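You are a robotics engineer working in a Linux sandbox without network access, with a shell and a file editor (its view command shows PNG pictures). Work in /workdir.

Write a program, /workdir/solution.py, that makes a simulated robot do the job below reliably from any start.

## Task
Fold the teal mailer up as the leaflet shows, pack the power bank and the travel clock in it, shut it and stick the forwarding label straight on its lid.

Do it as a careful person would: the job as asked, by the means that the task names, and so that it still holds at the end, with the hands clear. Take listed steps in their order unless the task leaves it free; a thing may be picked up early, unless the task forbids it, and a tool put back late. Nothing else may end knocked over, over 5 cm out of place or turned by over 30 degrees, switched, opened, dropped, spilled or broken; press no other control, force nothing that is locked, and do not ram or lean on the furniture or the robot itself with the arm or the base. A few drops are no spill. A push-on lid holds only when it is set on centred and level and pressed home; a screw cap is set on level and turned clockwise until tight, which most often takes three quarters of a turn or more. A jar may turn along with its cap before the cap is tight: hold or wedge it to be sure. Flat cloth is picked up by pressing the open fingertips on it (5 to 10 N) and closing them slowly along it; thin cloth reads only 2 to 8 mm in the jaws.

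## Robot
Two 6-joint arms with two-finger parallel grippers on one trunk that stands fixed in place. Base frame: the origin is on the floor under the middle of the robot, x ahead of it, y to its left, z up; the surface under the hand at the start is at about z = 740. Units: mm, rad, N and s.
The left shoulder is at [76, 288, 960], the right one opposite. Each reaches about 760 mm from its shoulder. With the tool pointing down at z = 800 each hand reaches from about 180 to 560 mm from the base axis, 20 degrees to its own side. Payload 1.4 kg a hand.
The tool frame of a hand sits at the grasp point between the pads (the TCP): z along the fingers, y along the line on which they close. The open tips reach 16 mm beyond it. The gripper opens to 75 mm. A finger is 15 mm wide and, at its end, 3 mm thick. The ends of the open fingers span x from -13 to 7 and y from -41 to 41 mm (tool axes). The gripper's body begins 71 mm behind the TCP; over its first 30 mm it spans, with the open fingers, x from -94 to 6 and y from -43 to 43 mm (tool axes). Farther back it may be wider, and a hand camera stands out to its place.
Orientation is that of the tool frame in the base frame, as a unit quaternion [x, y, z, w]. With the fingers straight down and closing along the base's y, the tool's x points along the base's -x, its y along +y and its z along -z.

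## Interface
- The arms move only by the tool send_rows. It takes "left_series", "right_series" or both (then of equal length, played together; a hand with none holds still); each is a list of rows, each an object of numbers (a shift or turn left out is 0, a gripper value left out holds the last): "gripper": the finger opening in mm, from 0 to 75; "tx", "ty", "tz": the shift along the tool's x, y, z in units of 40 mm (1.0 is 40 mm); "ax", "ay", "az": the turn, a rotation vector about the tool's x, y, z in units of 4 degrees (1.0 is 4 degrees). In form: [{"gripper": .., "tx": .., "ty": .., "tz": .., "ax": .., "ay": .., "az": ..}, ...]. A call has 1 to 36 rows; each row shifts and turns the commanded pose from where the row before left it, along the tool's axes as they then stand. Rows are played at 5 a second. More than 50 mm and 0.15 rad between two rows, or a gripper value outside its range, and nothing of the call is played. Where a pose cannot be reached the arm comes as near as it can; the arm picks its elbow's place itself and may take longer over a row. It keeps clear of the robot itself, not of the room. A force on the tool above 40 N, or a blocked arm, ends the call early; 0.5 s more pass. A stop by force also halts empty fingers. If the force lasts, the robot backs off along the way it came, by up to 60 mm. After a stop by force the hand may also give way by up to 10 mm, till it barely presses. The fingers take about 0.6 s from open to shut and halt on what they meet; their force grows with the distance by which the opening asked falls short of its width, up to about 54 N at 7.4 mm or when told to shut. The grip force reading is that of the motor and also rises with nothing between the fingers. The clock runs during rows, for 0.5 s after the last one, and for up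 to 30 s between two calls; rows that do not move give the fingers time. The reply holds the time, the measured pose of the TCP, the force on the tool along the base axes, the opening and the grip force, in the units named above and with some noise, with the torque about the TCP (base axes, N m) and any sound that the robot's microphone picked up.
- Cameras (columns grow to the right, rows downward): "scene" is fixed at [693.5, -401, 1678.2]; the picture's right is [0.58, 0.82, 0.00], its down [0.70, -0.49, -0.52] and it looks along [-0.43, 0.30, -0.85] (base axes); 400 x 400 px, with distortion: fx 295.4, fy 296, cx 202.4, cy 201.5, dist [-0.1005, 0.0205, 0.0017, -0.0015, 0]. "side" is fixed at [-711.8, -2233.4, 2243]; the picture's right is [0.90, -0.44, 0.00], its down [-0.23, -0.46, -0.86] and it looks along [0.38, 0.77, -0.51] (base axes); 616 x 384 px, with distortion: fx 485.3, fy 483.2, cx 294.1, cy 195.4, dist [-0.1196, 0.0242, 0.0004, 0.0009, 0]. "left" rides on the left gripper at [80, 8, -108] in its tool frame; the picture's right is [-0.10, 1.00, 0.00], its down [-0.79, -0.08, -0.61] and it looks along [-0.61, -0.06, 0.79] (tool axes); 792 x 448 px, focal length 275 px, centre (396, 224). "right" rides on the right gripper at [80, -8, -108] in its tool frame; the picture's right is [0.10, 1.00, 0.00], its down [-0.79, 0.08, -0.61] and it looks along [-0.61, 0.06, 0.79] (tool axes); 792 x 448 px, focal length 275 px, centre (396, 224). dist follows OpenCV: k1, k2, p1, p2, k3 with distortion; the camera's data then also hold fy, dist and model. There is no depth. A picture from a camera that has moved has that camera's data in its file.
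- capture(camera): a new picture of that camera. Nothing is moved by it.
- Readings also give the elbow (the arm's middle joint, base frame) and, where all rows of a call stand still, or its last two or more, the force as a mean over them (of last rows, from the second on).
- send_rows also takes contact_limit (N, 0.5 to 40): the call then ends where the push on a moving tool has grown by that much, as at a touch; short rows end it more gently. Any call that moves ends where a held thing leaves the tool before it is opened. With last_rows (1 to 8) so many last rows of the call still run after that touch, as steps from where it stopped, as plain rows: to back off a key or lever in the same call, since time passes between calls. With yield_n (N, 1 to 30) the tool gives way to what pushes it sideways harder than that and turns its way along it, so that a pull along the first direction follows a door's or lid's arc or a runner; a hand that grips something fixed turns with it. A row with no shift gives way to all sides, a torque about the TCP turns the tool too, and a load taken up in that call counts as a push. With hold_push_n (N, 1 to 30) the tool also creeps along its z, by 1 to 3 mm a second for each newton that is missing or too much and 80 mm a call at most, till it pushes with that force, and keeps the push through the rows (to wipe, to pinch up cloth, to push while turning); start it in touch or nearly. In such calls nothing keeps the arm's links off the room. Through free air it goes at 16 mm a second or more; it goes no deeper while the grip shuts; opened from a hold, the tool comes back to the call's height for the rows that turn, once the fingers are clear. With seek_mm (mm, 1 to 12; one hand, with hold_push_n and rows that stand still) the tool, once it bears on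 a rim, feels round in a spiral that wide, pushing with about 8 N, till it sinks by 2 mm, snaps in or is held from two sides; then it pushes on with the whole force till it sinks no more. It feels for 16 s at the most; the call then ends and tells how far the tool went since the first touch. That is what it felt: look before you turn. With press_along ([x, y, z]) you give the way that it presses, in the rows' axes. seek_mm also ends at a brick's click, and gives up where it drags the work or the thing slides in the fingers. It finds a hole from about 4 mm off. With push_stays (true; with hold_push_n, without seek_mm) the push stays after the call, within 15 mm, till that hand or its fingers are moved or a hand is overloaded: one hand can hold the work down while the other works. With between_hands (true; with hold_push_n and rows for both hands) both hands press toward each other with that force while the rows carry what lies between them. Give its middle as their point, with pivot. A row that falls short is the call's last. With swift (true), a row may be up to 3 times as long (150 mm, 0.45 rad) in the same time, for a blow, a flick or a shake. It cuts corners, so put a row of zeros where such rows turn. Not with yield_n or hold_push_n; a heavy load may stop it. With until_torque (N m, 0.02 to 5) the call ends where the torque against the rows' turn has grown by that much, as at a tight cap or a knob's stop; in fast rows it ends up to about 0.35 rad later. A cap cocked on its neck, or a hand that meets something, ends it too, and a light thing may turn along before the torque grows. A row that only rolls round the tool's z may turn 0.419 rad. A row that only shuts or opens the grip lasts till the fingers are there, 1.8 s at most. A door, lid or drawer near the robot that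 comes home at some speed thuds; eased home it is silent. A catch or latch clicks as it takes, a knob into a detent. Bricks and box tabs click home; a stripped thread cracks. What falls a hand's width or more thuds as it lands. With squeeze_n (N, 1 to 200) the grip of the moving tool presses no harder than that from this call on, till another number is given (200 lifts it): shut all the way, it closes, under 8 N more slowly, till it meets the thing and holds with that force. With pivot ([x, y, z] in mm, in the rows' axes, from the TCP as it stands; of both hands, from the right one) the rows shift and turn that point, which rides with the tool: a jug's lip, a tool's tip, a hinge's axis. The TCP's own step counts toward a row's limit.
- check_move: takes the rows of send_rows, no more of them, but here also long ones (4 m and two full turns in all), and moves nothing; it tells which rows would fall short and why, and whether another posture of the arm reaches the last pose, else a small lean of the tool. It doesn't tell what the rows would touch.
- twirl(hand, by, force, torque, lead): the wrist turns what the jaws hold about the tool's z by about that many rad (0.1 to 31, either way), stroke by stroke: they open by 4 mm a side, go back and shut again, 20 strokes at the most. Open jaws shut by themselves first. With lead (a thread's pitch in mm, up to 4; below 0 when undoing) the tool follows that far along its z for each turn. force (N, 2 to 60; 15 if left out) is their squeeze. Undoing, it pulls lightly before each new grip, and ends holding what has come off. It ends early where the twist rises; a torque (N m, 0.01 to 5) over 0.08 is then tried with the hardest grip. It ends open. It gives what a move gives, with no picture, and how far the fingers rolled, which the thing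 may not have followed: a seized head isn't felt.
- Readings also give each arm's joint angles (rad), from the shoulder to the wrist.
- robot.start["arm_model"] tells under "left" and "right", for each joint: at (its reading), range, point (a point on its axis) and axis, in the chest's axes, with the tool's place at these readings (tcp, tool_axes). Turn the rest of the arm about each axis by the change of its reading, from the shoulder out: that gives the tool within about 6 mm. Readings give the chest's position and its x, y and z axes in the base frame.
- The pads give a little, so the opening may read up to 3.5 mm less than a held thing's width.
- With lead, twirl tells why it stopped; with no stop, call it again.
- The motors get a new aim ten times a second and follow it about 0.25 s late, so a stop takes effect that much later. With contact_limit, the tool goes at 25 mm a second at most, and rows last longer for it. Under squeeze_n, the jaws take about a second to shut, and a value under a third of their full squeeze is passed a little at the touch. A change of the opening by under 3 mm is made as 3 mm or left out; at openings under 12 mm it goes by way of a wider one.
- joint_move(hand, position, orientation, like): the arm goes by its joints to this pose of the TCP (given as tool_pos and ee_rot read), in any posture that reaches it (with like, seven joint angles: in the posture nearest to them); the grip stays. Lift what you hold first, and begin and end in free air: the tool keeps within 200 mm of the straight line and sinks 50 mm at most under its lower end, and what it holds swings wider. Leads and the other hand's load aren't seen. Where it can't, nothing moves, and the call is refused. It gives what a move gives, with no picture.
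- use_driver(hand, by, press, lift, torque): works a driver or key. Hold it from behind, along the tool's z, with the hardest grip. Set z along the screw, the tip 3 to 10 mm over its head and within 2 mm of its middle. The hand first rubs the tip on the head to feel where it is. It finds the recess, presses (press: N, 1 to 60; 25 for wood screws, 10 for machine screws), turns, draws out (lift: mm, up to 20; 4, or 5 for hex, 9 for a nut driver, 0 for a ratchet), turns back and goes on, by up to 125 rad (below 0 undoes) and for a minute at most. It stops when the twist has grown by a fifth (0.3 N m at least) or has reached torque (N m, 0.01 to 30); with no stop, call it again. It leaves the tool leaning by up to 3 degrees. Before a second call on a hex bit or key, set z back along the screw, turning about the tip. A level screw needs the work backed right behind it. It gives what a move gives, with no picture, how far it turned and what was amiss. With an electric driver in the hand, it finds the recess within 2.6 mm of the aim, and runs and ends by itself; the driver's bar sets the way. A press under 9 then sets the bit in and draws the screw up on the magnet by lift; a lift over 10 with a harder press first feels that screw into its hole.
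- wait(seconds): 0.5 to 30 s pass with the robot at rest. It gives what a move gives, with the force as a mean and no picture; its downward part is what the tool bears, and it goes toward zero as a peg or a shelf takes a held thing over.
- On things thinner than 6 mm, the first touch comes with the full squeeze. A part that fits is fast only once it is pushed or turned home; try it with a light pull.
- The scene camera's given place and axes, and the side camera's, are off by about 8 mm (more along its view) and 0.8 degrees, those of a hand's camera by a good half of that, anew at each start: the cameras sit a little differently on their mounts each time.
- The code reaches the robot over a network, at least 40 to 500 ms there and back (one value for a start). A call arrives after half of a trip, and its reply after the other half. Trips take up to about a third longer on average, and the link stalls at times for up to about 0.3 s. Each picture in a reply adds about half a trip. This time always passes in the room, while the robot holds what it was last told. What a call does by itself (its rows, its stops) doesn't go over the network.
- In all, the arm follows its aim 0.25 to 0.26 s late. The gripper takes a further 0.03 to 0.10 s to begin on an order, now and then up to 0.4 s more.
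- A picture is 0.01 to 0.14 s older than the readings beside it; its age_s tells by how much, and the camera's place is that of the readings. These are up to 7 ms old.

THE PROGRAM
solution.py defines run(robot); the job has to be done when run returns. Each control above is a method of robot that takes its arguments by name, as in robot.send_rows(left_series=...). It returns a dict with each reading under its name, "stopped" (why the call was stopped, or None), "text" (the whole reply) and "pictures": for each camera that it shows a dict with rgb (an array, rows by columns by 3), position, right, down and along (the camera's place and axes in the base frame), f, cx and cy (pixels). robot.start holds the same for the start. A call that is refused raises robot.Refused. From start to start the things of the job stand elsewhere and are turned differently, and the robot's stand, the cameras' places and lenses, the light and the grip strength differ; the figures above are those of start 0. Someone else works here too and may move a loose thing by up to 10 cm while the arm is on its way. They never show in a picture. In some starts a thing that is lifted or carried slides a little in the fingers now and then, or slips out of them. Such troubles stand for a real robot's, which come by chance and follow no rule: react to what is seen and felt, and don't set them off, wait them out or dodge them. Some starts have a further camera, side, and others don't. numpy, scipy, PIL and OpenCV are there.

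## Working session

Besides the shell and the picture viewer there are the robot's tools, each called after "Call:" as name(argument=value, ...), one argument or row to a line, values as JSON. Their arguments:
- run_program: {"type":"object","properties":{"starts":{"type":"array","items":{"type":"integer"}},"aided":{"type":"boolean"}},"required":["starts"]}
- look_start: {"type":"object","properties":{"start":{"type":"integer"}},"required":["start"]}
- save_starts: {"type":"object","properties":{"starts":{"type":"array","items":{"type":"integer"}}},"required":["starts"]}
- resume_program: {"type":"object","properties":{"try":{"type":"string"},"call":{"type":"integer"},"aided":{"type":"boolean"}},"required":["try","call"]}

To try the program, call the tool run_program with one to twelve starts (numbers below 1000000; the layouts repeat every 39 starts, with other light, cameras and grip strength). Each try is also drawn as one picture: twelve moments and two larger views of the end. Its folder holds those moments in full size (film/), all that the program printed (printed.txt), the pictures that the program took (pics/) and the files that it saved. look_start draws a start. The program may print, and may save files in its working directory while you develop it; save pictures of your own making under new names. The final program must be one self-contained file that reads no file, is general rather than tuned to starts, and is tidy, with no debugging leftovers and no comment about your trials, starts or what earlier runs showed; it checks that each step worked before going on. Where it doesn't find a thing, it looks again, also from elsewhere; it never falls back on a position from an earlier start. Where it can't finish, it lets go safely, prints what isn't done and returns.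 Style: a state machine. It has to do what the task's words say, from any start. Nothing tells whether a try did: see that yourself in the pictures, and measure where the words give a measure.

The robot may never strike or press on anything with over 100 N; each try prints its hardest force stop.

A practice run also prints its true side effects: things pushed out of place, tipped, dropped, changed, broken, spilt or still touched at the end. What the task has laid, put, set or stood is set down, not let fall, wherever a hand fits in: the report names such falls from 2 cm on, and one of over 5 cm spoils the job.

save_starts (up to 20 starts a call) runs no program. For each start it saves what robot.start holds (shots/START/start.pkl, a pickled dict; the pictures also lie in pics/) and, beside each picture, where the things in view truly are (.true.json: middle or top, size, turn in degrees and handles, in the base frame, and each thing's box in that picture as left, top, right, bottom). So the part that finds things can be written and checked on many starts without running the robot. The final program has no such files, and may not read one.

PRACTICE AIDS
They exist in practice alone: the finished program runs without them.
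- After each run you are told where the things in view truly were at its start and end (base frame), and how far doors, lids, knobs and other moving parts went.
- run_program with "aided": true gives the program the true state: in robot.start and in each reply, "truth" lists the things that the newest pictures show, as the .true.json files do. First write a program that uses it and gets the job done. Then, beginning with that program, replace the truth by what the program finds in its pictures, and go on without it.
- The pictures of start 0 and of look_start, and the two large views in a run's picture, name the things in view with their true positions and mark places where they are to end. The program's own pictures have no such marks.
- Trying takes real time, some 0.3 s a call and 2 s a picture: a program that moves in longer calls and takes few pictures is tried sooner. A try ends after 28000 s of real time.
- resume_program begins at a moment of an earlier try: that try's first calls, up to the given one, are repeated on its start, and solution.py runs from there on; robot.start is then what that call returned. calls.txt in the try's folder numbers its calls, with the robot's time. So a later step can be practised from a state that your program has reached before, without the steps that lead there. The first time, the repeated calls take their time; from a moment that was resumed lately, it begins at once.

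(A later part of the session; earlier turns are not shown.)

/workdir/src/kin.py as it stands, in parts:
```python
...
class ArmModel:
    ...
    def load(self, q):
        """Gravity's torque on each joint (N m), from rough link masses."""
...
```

```bash
cd /workdir && cat tmp/plan.py tmp/p1.py build.sh last.sh dry.py pics.py exp.py; cat tmp/lib.py
```

```text
import sys;sys.path.insert(0,'/workdir/tmp')
from lib import *
exec(open('/workdir/src/body.py').read())
exec(open('/workdir/src/lab.py').read().split('class Lab')[0])
st=pickle.load(open('/workdir/shots/3/start.pkl','rb'));ARMS={h:Arm(h,st) for h in HANDS}
UP=np.array([0,0,1.]);X=np.array([1.,0,0]);Y=np.array([0,1.,0])
LIM=ARMS['left'].chain.limits
def ik(hand,T):
    """vectorised closed form; returns q and margin in degrees (negative: out of reach)"""
    T=np.asarray(T);R=T[...,:3,:3];W=T[...,:3,3]+R@np.array([-43.9,0,-166.])-[60,300*SIDE[hand],960]
    h=np.arctan2(W[...,1],W[...,0]);rad=np.stack([np.cos(h),np.sin(h),0*h],-1);lat=np.stack([-np.sin(h),np.cos(h),0*h],-1)
    z=R[...,2];zr=(z*rad).sum(-1);zl=(z*lat).sum(-1);phi=np.arctan2(zr,z[...,2])%(2*np.pi);j5=np.arccos(np.clip(-zl,-1,1))
    r=np.hypot(W[...,0],W[...,1])-20-74.1*np.sin(phi);u=W[...,2]-74.1*np.cos(phi);d=np.hypot(r,u);L1,L2=264,np.hypot(60,244.9);off=np.arctan2(60,244.9)
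    c=(d*d-L1*L1-L2*L2)/(2*L1*L2);e=np.arccos(np.clip(c,-1,1));j3=e+off;j2=np.arctan2(r,u)-np.arctan2(L2*np.sin(e),L1+L2*np.cos(e));j4=phi-j2-j3
    x0=np.cos(phi)[...,None]*rad-np.sin(phi)[...,None]*UP
    j6=-np.arctan2((cross(x0,R[...,0])*z).sum(-1),(x0*R[...,0]).sum(-1))
    sg=SIDE[hand];LIM=ARMS[hand].chain.limits;q=np.stack([-h*sg,j2,j3,j4,np.pi/2+sg*(j5-np.pi/2),sg*j6],-1);m=np.degrees(np.minimum(q-LIM[:,0],LIM[:,1]-q));m[...,2]=np.minimum(m[...,2],(L1+L2-d-10)*.5);m[...,4]-=6
    return q,m.min(-1)
MAPS=[]
for i in range(BLANK.count):
    im=np.ones((700,700),'u1');cv2.fillPoly(im,[np.round((BLANK.outlines[i]+(350,280))*16).astype('i4')],0,shift=4);MAPS.append(cv2.distanceTransform(im,cv2.DIST_L2,5))
MAPS=np.array(MAPS)
def shape(**kw):
    s=np.zeros(BLANK.count)
    for k,v in kw.items():
        for n in ([k] if k in BLANK.index else [k+'L',k+'R']): s[BLANK.index[n]]=v
    return s
def panel_gaps(b,box,sh):
    F=box@BLANK.frames(sh);p=np.einsum('kji,knj->kni',F[:,:3,:3],b[None,:,:3]-F[:,None,:3,3])
    c=np.clip(np.round(p[...,:2]+(350,280)),0,699).astype(int);d=MAPS[np.arange(BLANK.count)[:,None],c[...,1],c[...,0]]
    return np.hypot(d,p[...,2])-b[:,3]-1.4
def boxat(x,y,yaw): return frame(rot_z(yaw),[x,y,741.4])
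def nm(i): return 'tip' if i%18<7 and i<36 else 'fin' if i<36 else 'palm' if i<48 else 'cyl' if i<53 else 'cam' if i<60 else 'wrist' if i<65 else 'arm'
def check(hand,box,T,w,sh,other=None,first=36):
    q,m=ik(hand,box@T);b=balls(ARMS[hand].chain,q,w);o=dict(joint=m)
    o['table']=(b[first:,2]-b[first:,3]).min()-740
    root=np.r_[10:18,28:36];o['table']=min(o['table'],(b[root,2]-b[root,3]).min()-740+4)
    g=panel_gaps(b[first:],box,sh);k,i=np.unravel_index(g.argmin(),g.shape);o['card']=g.min();o['what']=BLANK.names[k]+'/'+nm(i+first)
    s=b[:66];o['stand']=(np.hypot(np.maximum(s[:,0]-156,0),np.maximum(s[:,2]-850,0))-s[:,3]).min()
    if other is not None: o['other']=gaps(b,other).min()
    o['q']=np.degrees(q);o['b']=b
    return o
def show(o): return ' '.join(f'{k} {v:.0f}' if np.ndim(v)==0 and not isinstance(v,str) else f'{v}' for k,v in o.items() if k!='b')
if __name__=='__main__':
    rng=np.random.default_rng(0)
    for h in HANDS:
        for _ in range(4):
            q=rng.uniform([-1,0,.8,-1,.3,-2],[1,1,2,1.4,2.8,2]);print(np.degrees(ik(h,ARMS[h].chain.forward(q)[0])[0]-q))
from plan import *
# back wall by wing grip: search over box pose and grip direction
def wing_pose(side,th,lam,wg,gam,s=128,depth=22):
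    sh=shape(back=th,lid=lam,front=88);sh[BLANK.index['wing'+side]]=wg;k=1 if side=='R' else -1
    F=BLANK.frames(sh)[BLANK.index['wing'+side]];g=np.radians(gam)
    along=np.array([-k*np.cos(g),-np.sin(g),0]);R=pointing(along,(0,-1,0))
    return F@at(R,np.array([k*130,56.5+s,0])+depth*along),sh
path=[(0,0,32),(20,0,25),(45,0,15),(70,0,5),(90,0,0),(120,0,-5),(145,0,-8),(158,-12,-8),(170,-35,-8)]

for x,y in((400,0),(400,60),(400,120),(440,0),(440,60),(440,120),(480,0),(480,60)):
  for yaw in(-105,-115,-125,-135,-150):
    best=None
    for gam in(0,10,20,30):
        os=[check('right',boxat(x,y,yaw),wing_pose('R',*p,gam)[0],3,wing_pose('R',*p,gam)[1]) for p in path]
        v={k:min(o[k] for o in os) for k in('joint','table','card','stand')};sc=min(v['joint'],v['table']+5,v['card']+5,v['stand'])
        if best is None or sc>best[0]: best=(sc,gam,v,[int(o['joint']) for o in os])
    if best[0]>-5: print(x,y,yaw,'gam',best[1],show(best[2]),best[3])
#!/bin/bash
# usage: build.sh part1 part2 ... (names in src/), then exp.py
cd /workdir; for p in "$@"; do cat src/$p.py; done > solution.py; cat exp.py >> solution.py
#!/bin/bash
cd /workdir/runs; d=$(ls -d [0-9]* | tail -1); echo $d; cat $d/dev.txt | cut -c1-${1:-260}; grep -A12 Traceback $d/printed.txt
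"""Kinematic dry run of solution.py: catches crashes and unreachable poses."""
import sys,os,pickle,runpy,numpy as np
os.makedirs('/workdir/tmp/dry',exist_ok=True);os.chdir('/workdir/tmp/dry')
S=runpy.run_path('/workdir/solution.py');G=S['run'].__globals__
Rotation=G['Rotation']
class Fake:
    class Refused(Exception):pass
    def __init__(s):
        s.start=pickle.load(open('/workdir/shots/3/start.pkl','rb'));s.arms=None
        import json
        s.start['truth']=json.load(open('/workdir/shots/3/pics/000_scene.true.json'))['things']
    def link(s):
        if s.arms is None:
            import gc
            rig=[o for o in gc.get_objects() if type(o).__name__=='Rig'][0]
            s.rig=rig;s.arms=rig.arms;s.q={h:a.q.copy() for h,a in s.arms.items()};s.w={h:a.width for h,a in s.arms.items()};s.clock=0
    def reply(s):
        r=dict(s.start);r['pictures']={};r['stopped']=None;r['text']='';r['clock']=s.clock
        for h,a in s.arms.items():
            T=a.chain.forward(s.q[h])[0];r[h+'_tool_pos']=T[:3,3];r[h+'_ee_rot']=Rotation.from_matrix(T[:3,:3]).as_quat()
            r[h+'_joint angles']=np.insert(s.q[h],2,0);r[h+'_grip_width']=s.w[h]
        return r
    def send_rows(s,**kw):
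        s.link()
        for h,a in s.arms.items():
            rows=kw.get(h+'_series')
            if not rows:continue
            assert len(rows)<=36
            for r in rows:
                assert 40*np.linalg.norm([r.get(k,0) for k in('tx','ty','tz')])<=50 and np.radians(4*np.linalg.norm([r.get(k,0) for k in('ax','ay','az')]))<=.15
                if 'gripper' in r: s.w[h]=r['gripper']
            s.q[h]=a.q_command-np.clip(a.q_command-s.q[h],-a.friction,a.friction);n=len(rows)
        s.clock+=.7+.2*n
        return s.reply()
    def wait(s,seconds): s.link();s.clock+=seconds;return s.reply()
    def check_move(s,**kw): return {'text':''}
    def capture(s,camera):
        s.link();p=dict(s.start['pictures'][camera]);p['rgb']=np.zeros_like(p['rgb'])
        if camera in s.arms:
            a=s.arms[camera];C=a.chain.forward(s.q[camera])[0]@a.model.mount
            p.update(position=C[:3,3],right=C[:3,0],down=C[:3,1],along=C[:3,2])
        return {'pictures':{camera:p},'truth':s.start['truth'],'text':''}
f=Fake();S['run'](f);print('dry ok, clock',round(f.clock))
import sys,glob,cv2
sys.path.insert(0,'/workdir/tmp')
from mont import mont
import argparse
a=argparse.ArgumentParser();a.add_argument('-d',default='');a.add_argument('-c',default='');a.add_argument('-n',type=int,default=6);a.add_argument('-s',type=float,default=0.8);a.add_argument('-k',type=int,default=2);a.add_argument('-f',default='');a.add_argument('--crop',default='');a.add_argument('--film',action='store_true')
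a=a.parse_args()
d=sorted(glob.glob('/workdir/runs/'+a.d+'*'))[-1]
fs=sorted(glob.glob(d+('/film/*.png' if a.film else '/pics/*'+a.c+'*.png')),key=lambda f:(len(f.split('/')[-1].split('_')[0]),f))
if a.f: fs=[f for f in fs if f.split('/')[-1].split('_')[0].lstrip('0') in a.f.split(',')]
else: fs=fs[-a.n:]
ims=[cv2.imread(f) for f in fs]
if a.crop: x0,y0,x1,y1=map(int,a.crop.split(','));ims=[i[y0:y1,x0:x1] for i in ims]
cv2.imwrite('/workdir/tmp/a.png',mont(ims,a.k,a.s,[f.split('/')[-1][:-4] for f in fs]));print(d,[f.split('/')[-1] for f in fs])

def run(robot):
    L = Lab(robot, '/workdir/runs/025_start17/ck_cal.pkl'); rig = L.rig; hand = 'left'; arm = L.arms[hand]
    B = L.belief.box()
    def pose(z, dx=0, tw=0): return frame(None, [dx, -dx * .75, 0]) @ B @ frame(rot_z(tw), (-10, -10, 0)) @ at(pointing((0, 0, -1), (0, -1, 0)), (0, 0, z))
    def twist(): return np.degrees(np.arctan2(*(B[:3, :3].T @ arm.tool[:3, 0])[1::-1])) + 90
    rig.move(hand, [pose(80), pose(8)], opening=75, rest=2); L.settle(hand, pose(8))
    for press in (6, 15):
        L.urge(hand, [pose(z) for z in (2, 0, 0, 0)], np.outer([0, .3, .6, 1], [0, 0, -press]), rest=2); L.snap(f'held {press}')
        for tw in (20, 40, 20, 0):
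            L.urge(hand, [pose(0, 0, t) for t in np.linspace(twist(), tw, 6)[1:]], [0, 0, -press], rest=2)
            L.state(f'twist {tw} is {twist():.1f} tq {rig.reply[hand + "_torque"]}')
        for a, b in ((0, 50), (50, 0)):
            L.urge(hand, [pose(0, d) for d in np.linspace(a, b, 6)[1:]], [0, 0, -press], rest=2); L.state(f'shift {b}')
    rig.move(hand, pose(60)); L.snap('end')
import sys,glob,pickle,json
for p in('geom','kin','model','edges','estimate','motion'): exec(open(f'/workdir/src/{p}.py').read())
np.set_printoptions(precision=1,suppress=True,linewidth=200)
from mont import mont
def readlog(d):
    out=[];f=open(d+'/log.pkl','rb')
    while True:
        try: out.append(pickle.load(f))
        except EOFError: return out
def pictures(d):
    L=readlog(d);files=sorted((f for f in glob.glob(d+'/pics/*.png') if not f.split('/')[-1].startswith('000')),key=lambda f:int(f.split('/')[-1].split('_')[0]))
    n=sum(name=='capture' for _,name,_,_,_ in L);files=files[len(files)-n:]
    out=[];last=L[0][3];k=0
    for n,name,kw,r,t in L:
        if 'clock' in r: last=r
        if name=='capture':
            c=kw['camera'];p=dict(r['pictures'][c]);p['rgb']=cv2.imread(files[k])[:,:,::-1];k+=1
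            out.append((p,c,last,n,r))
    return out
```

View /workdir/start0/pics/000_scene.png

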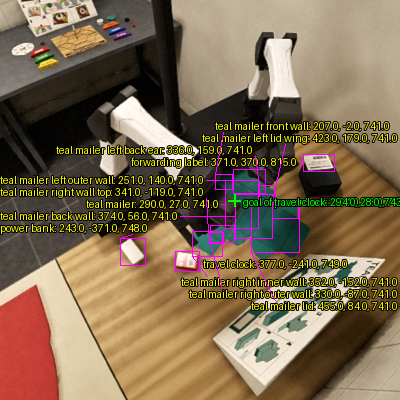

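View /workdir/start0/pics/000_right.png

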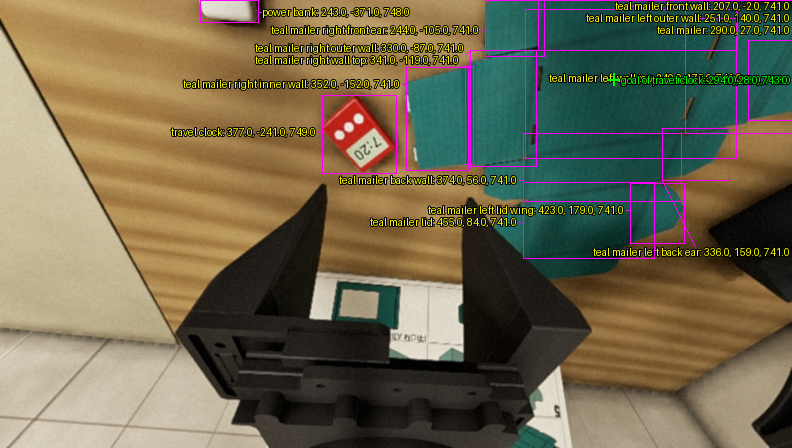

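View /workdir/start0/pics/000_left.png

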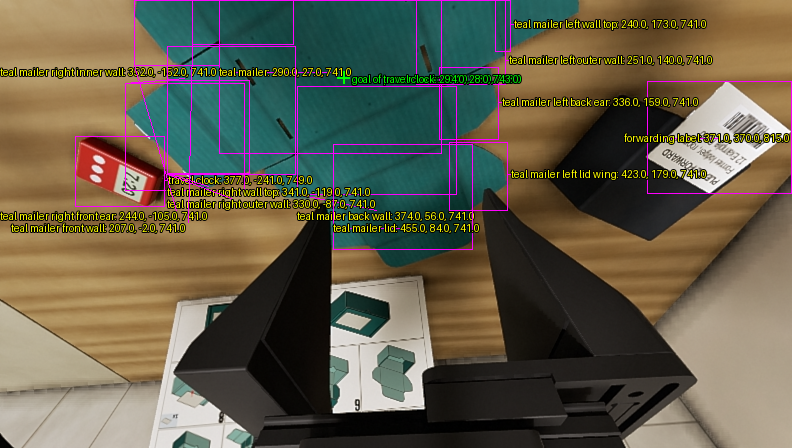

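```bash
cd /workdir && cat tmp/top.py; python3 - <<'E'
import json,pickle,glob,numpy as np
for s in range(39):
    th={}
    for f in glob.glob(f'shots/{s}/pics/*.true.json'):
        for t in json.load(open(f))['things']: th[t['name']]=t
    st=pickle.load(open(f'shots/{s}/start.pkl','rb'))
    if s==0: print([k for k in th if not k.startswith('teal mailer ')]); print(th['forwarding label'],th['power bank'],th['teal mailer'])
    f=lambda n:(lambda t:f"({t['centre'][0]:.0f},{t['centre'][1]:.0f},{t['centre'][2]:.0f}|{t.get('yaw',0):.0f})" if t else '-')(th.get(n))
    print(s,f('teal mailer'),'lab',f('forwarding label'),'pb',f('power bank'),'ck',f('travel clock'),np.round(st['chest position']),list(st['pictures'])[3:])
E
```

```text
import sys;sys.path.insert(0,'/workdir/tmp')
from lib import *
ims=[];names=[]
for s in map(int,sys.argv[1:]):
    st=pickle.load(open(f'/workdir/shots/{s}/start.pkl','rb'));v=View(st['pictures']['scene'])
    k=3.6;u,w=np.meshgrid(np.arange(380),np.arange(260))
    P=np.stack([900-w*k,684-u*k,np.full(u.shape,740.)],-1)
    im=sample(np.ascontiguousarray(v.rgb[:,:,::-1]),v.project(apply(inverse(v.stated),P)))
    for x in range(0,900,100):
        for y in range(-600,700,100): cv2.circle(im,(int((684-y)/k),int((900-x)/k)),1,(0,0,255) if (x,y)!=(400,0) else (0,255,255),-1)
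    ims.append(im);names.append(str(s))
cv2.imwrite('/workdir/tmp/a.png',mont(ims,5,1,names))
['teal mailer', 'power bank', 'travel clock', 'forwarding label']
{'name': 'forwarding label', 'centre': [371.0, 370.0, 815.0], 'size': [100.0, 70.0, 0.0], 'yaw': -119.0, 'tilt': 0, 'foot_top_z': [815.0, 816.0], 'box': [647, 81, 791, 193]} {'name': 'power bank', 'centre': [243.0, -371.0, 748.0], 'size': [46.0, 88.0, 17.0], 'yaw': -86.0, 'tilt': 0, 'foot_top_z': [740.0, 757.0]} {'name': 'teal mailer', 'centre': [290.0, 27.0, 741.0], 'size': [176.0, 113.0, 3.0], 'yaw': -71.0, 'tilt': 0, 'foot_top_z': [740.0, 743.0], 'box': [219, 0, 441, 153]}
0 (290,27,741|-71) lab (371,370,815|-119) pb (243,-371,748|-86) ck (377,-241,749|-43) [ -0.  -0. 960.] ['side']
1 (382,100,741|-96) lab (413,431,815|-84) pb (653,-256,748|-89) ck (351,-306,749|148) [ -0.  -0. 960.] ['side']
2 (462,54,741|-120) lab (518,338,815|-56) pb (536,-214,748|-172) ck (294,-224,749|139) [  0.   0. 960.] ['side']
3 (458,48,741|-90) lab (588,305,815|-66) pb (457,-260,748|-92) ck (588,-161,749|-71) [ -0.  -0. 960.] ['side']
4 (295,94,741|-133) lab (298,472,815|-109) pb (542,-280,748|-101) ck (344,-200,749|43) [  0.   0. 960.] ['side']
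5 (384,2,741|-111) lab (374,431,815|-105) pb (559,-241,748|-22) ck (378,-275,749|93) [  0.   0. 960.] ['side']
6 (368,-40,741|-69) lab (415,307,815|-52) pb (574,-422,748|136) ck (410,-395,749|-167) [  0.  -0. 960.] ['side']
7 (417,8,741|-67) lab (430,365,815|-106) pb (436,-331,748|-121) ck (243,-221,749|133) [ -0.   0. 960.] ['side']
8 (458,80,741|45) lab (404,456,815|-69) pb (518,-213,748|36) ck (386,-248,749|-105) [ -0.   0. 960.] ['side']
9 (479,-70,741|-103) lab (551,298,815|-84) pb (702,-319,748|24) ck (575,-404,749|93) [ -0.   0. 960.] ['side']
10 (392,-75,741|45) lab (349,339,815|-125) pb (610,-389,748|-19) ck (425,-365,749|-131) [  0.   0. 960.] ['side']
11 (364,-42,741|-17) lab (273,384,815|-94) pb (398,-447,748|-84) ck (387,-299,749|105) [  0.  -0. 960.] ['side']
12 (288,-25,741|-98) lab (399,234,815|-55) pb (426,-331,748|-103) ck (550,-218,749|86) [ -0.  -0. 960.] ['side']
13 (319,43,741|-98) lab (335,374,815|-62) pb (480,-292,748|-128) ck (643,-163,749|102) [  0.   0. 960.] ['side']
14 (329,78,741|-43) lab (433,411,815|-112) pb (543,-220,748|126) ck (297,-249,749|152) [  0.  -0. 960.] ['side']
15 (446,79,741|-3) lab (330,414,815|-68) pb (509,-249,748|-55) ck (343,-341,749|-69) [ -0.  -0. 960.] ['side']
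16 (461,49,741|-101) lab (543,396,815|-95) pb (460,-263,748|132) ck (686,-264,749|80) [  0.   0. 960.] ['side']
17 (340,125,741|-151) lab (368,493,815|-123) pb (374,-309,748|52) ck (254,-141,749|-82) [  0.  -0. 960.] ['side']
18 (365,21,741|-35) lab (293,383,815|-120) pb (504,-402,748|-60) ck (326,-241,749|-143) [ -0.  -0. 960.] ['side']
19 (400,108,741|175) lab (551,350,815|-109) pb (579,-174,748|-86) ck (351,-274,749|-131) [  0.   0. 960.] ['side']
20 (416,50,741|-107) lab (613,314,815|-115) pb (567,-238,748|3) ck (681,-166,749|-28) [  0.  -0. 960.] ['side']
21 (359,-44,741|-7) lab (271,440,815|-68) pb (381,-235,748|6) ck (233,-259,749|163) [ -0.  -0. 960.] ['side']
22 (366,197,741|163) lab (445,377,815|-94) pb (421,-286,748|127) ck (274,-292,749|-46) [ -0.  -0. 960.] ['side']
23 (295,163,741|-92) lab (397,482,815|-98) pb (360,-89,748|140) ck (477,-44,749|68) [ -0.  -0. 960.] ['side']
24 (384,-31,741|-106) lab (595,299,815|-96) pb (515,-336,748|-32) ck (399,-296,749|58) [ -0.   0. 960.] ['side']
25 (466,130,741|-158) lab (511,358,815|-93) pb (556,-201,748|54) ck (391,-182,749|66) [ -0.   0. 960.] ['side']
26 (529,-103,741|110) lab (394,299,815|-92) pb (565,-385,748|-141) ck (416,-341,749|-21) [  0.   0. 960.] ['side']
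27 (419,38,741|-66) lab (633,386,815|-85) pb (486,-333,748|-20) ck (607,-186,749|-49) [  0.   0. 960.] ['side']
28 (448,-4,741|-83) lab (481,314,815|-80) pb (649,-199,748|-128) ck (608,-341,749|82) [  0.   0. 960.] ['side']
29 (335,-11,741|-104) lab (510,161,815|-101) pb (290,-408,748|-74) ck (512,-321,749|93) [  0.  -0. 960.] ['side']
30 (427,-73,741|-93) lab (448,387,815|-103) pb (673,-256,748|63) ck (545,-278,749|-41) [  0.  -0. 960.] ['side']
31 (352,-17,741|-76) lab (521,319,815|-84) pb (556,-159,748|-26) ck (563,-282,749|-51) [ -0.   0. 960.] ['side']
32 (332,161,741|-120) lab (524,448,815|-112) pb (474,-108,748|144) ck (330,-201,749|163) [ -0.  -0. 960.] ['side']
33 (349,77,741|-118) lab (484,396,815|-89) pb (413,-165,748|-57) ck (278,-231,749|-124) [  0.   0. 960.] ['side']
34 (417,-26,741|-120) lab (557,295,815|-127) pb (588,-297,748|-177) ck (507,-442,749|-10) [  0.  -0. 960.] ['side']
35 (391,-80,741|40) lab (494,319,815|-63) pb (301,-326,748|49) ck (493,-264,749|-136) [  0.   0. 960.] ['side']
36 (438,11,741|-87) lab (403,357,815|-72) pb (653,-282,748|103) ck (426,-262,749|89) [ -0.  -0. 960.] ['side']
37 (377,9,741|-84) lab (504,278,815|-104) pb (685,-129,748|-148) ck (367,-344,749|-83) [ -0.  -0. 960.] ['side']
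38 (387,95,741|-94) lab (617,310,815|-62) pb (583,-214,748|152) ck (637,-88,749|-104) [ -0.   0. 960.] ['side']
```

```bash
cd /workdir && python3 tmp/top.py 8 10 11 15 19 21 22 25 26 35 0 12 23 29 38
```

```text
(no output)
```

View /workdir/tmp/a.png

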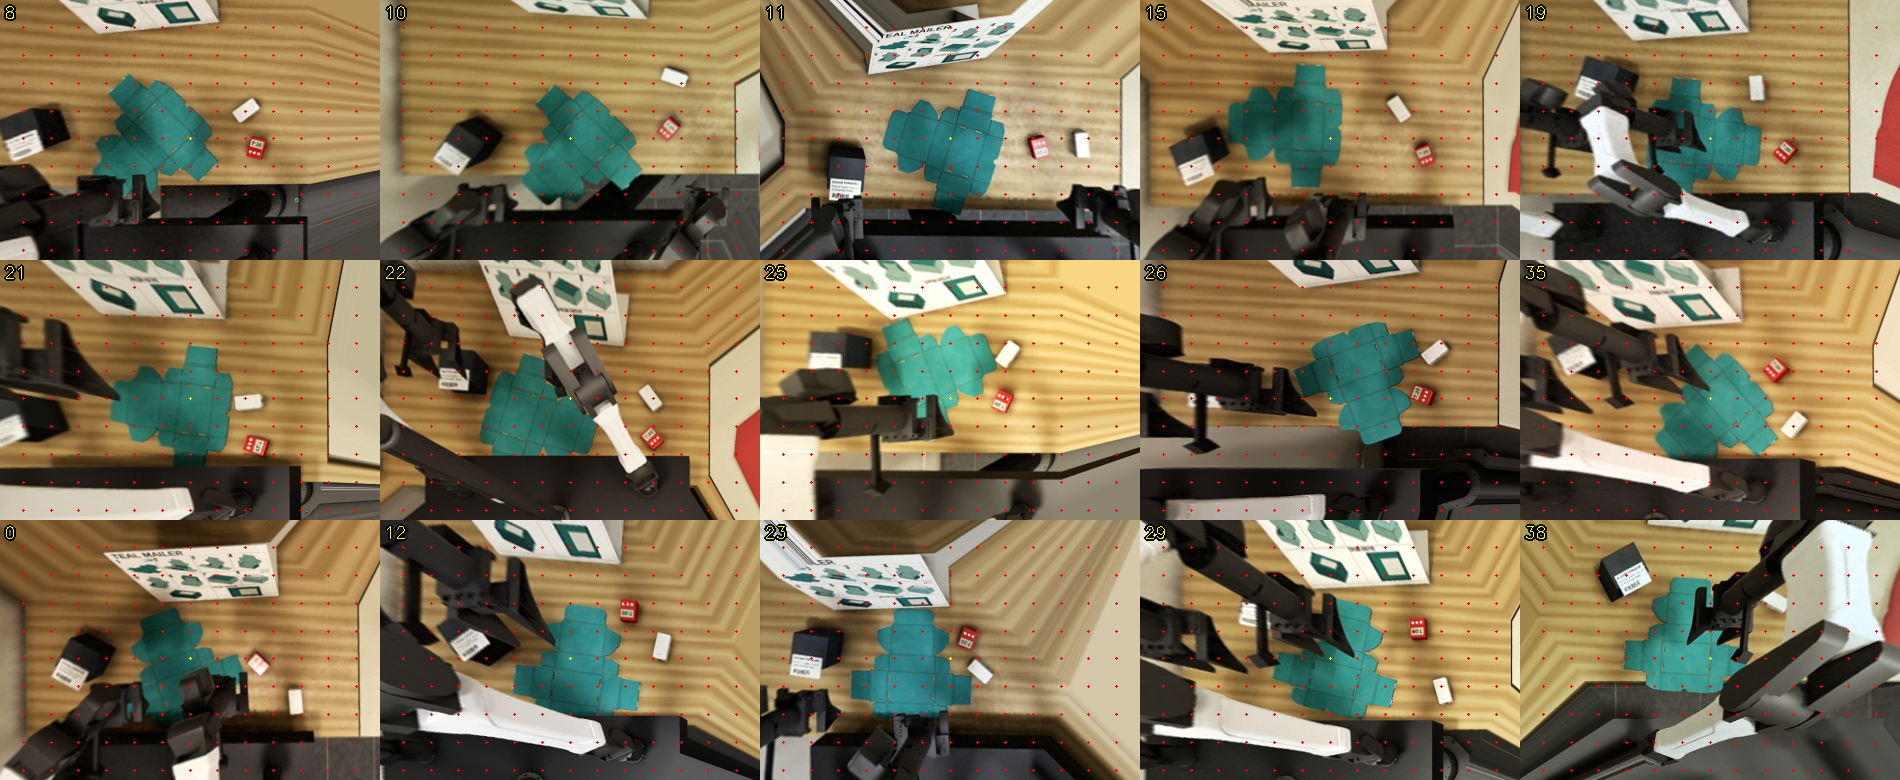

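```bash
cd /workdir && python3 - <<'E'
import pickle,numpy as np
np.set_printoptions(precision=3,suppress=True,linewidth=200)
for s in (3,17,26):
    st=pickle.load(open(f'shots/{s}/start.pkl','rb'))
    if s==3:
        for h in('left','right'): print(h,st['arm_model'][h])
    print(st['chest position'],st['chest axes'],st['arm_model']['left']['point'][0],st['arm_model']['left']['at'])
E
cd tmp; python3 plan.py
```

```text
left {'at': [0.51417, 0.22375, 0.0, 1.57865, 1.34024, 1.57813, 0.50527], 'range': [[-2.58309, 3.01942], [-1.53589, 2.05949], [0.0, 0.0], [0.03491, 3.05433], [-1.53589, 1.53589], [0.03491, 3.10669], [-2.05949, 2.05949]], 'point': [[60.0, 300.0, -40.9], [77.4, 290.1, 0.0], [77.4, 290.1, 0.0], [128.4, 261.3, 257.4], [348.0, 137.3, 259.6], [382.3, 117.9, 185.5], [348.0, 137.6, 150.3]], 'axis': [[0.0, 0.0, -1.0], [0.4918, 0.8707, 0.0], [0.0, 0.0, 0.0], [0.4918, 0.8707, 0.0], [0.4918, 0.8707, 0.0], [0.8707, -0.4918, -0.0011], [-0.0026, -0.0069, 1.0]], 'slides': [False, False, False, False, False, False, False], 'tcp': [304.4, 138.9, 19.2], 'tool_axes': [[-1.0, 0.009, -0.0025], [0.009, 0.9999, 0.0069], [0.0026, 0.0069, -1.0]]}
right {'at': [-0.61453, 0.41399, 0.0, 1.4214, 1.29469, 1.5804, -0.60144], 'range': [[-2.58309, 3.01942], [-1.53589, 2.05949], [0.0, 0.0], [0.03491, 3.05433], [-1.53589, 1.53589], [0.03491, 3.10669], [-2.05949, 2.05949]], 'point': [[60.0, -300.0, -40.9], [76.4, -311.5, 0.0], [76.4, -311.5, 0.0], [163.1, -372.7, 241.7], [369.2, -518.1, 235.5], [402.1, -541.4, 162.0], [370.0, -519.2, 126.2]], 'axis': [[0.0, 0.0, 1.0], [0.5766, 0.817, 0.0], [0.0, 0.0, 0.0], [0.5766, 0.817, 0.0], [0.5766, 0.817, 0.0], [-0.817, 0.5766, -0.0114], [0.0038, -0.0144, -0.9999]], 'slides': [False, False, False, False, False, False, False], 'tcp': [326.5, -520.5,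 -4.9], 'tool_axes': [[-0.9999, 0.0131, -0.004], [0.0131, 0.9998, -0.0143], [0.0038, -0.0144, -0.9999]]}
[-0.1, -0.1, 959.9] [[1.0, -0.0004, 0.0], [0.0004, 1.0, 0.0], [0.0, 0.0, 1.0]] [60.0, 300.0, -40.9] [0.51417, 0.22375, 0.0, 1.57865, 1.34024, 1.57813, 0.50527]
[0.0, -0.1, 960.0] [[1.0, 0.0, 0.0], [0.0, 1.0, 0.0], [0.0, 0.0, 1.0]] [60.0, 300.0, -40.9] [0.17383, 0.08674, 0.0, 1.68285, 1.3734, 1.58057, 0.16703]
[0.1, 0.0, 959.9] [[1.0, -0.0004, 0.0], [0.0004, 1.0, 0.0], [0.0, 0.0, 1.0]] [60.0, 300.0, -40.9] [0.75416, 0.25691, 0.0, 1.51652, 1.36589, 1.56975, 0.74281]
[ 0.   0.1 -0.1  0.  -0.  -0. ]
[ 0.  0. -0. -0.  0. -0.]
[ 0.   0.1 -0.  -0.  -0.   0. ]
[ 0.   0.1 -0.1  0.   0.  -0. ]
[-0.1 -0.   0.1 -0.1  0.  -0. ]
[-0.  -0.   0.1 -0.1 -0.  -0. ]
[-0.1  0.   0.  -0.1 -0.  -0. ]
[-0.  -0.   0.1 -0.1  0.   0. ]
```

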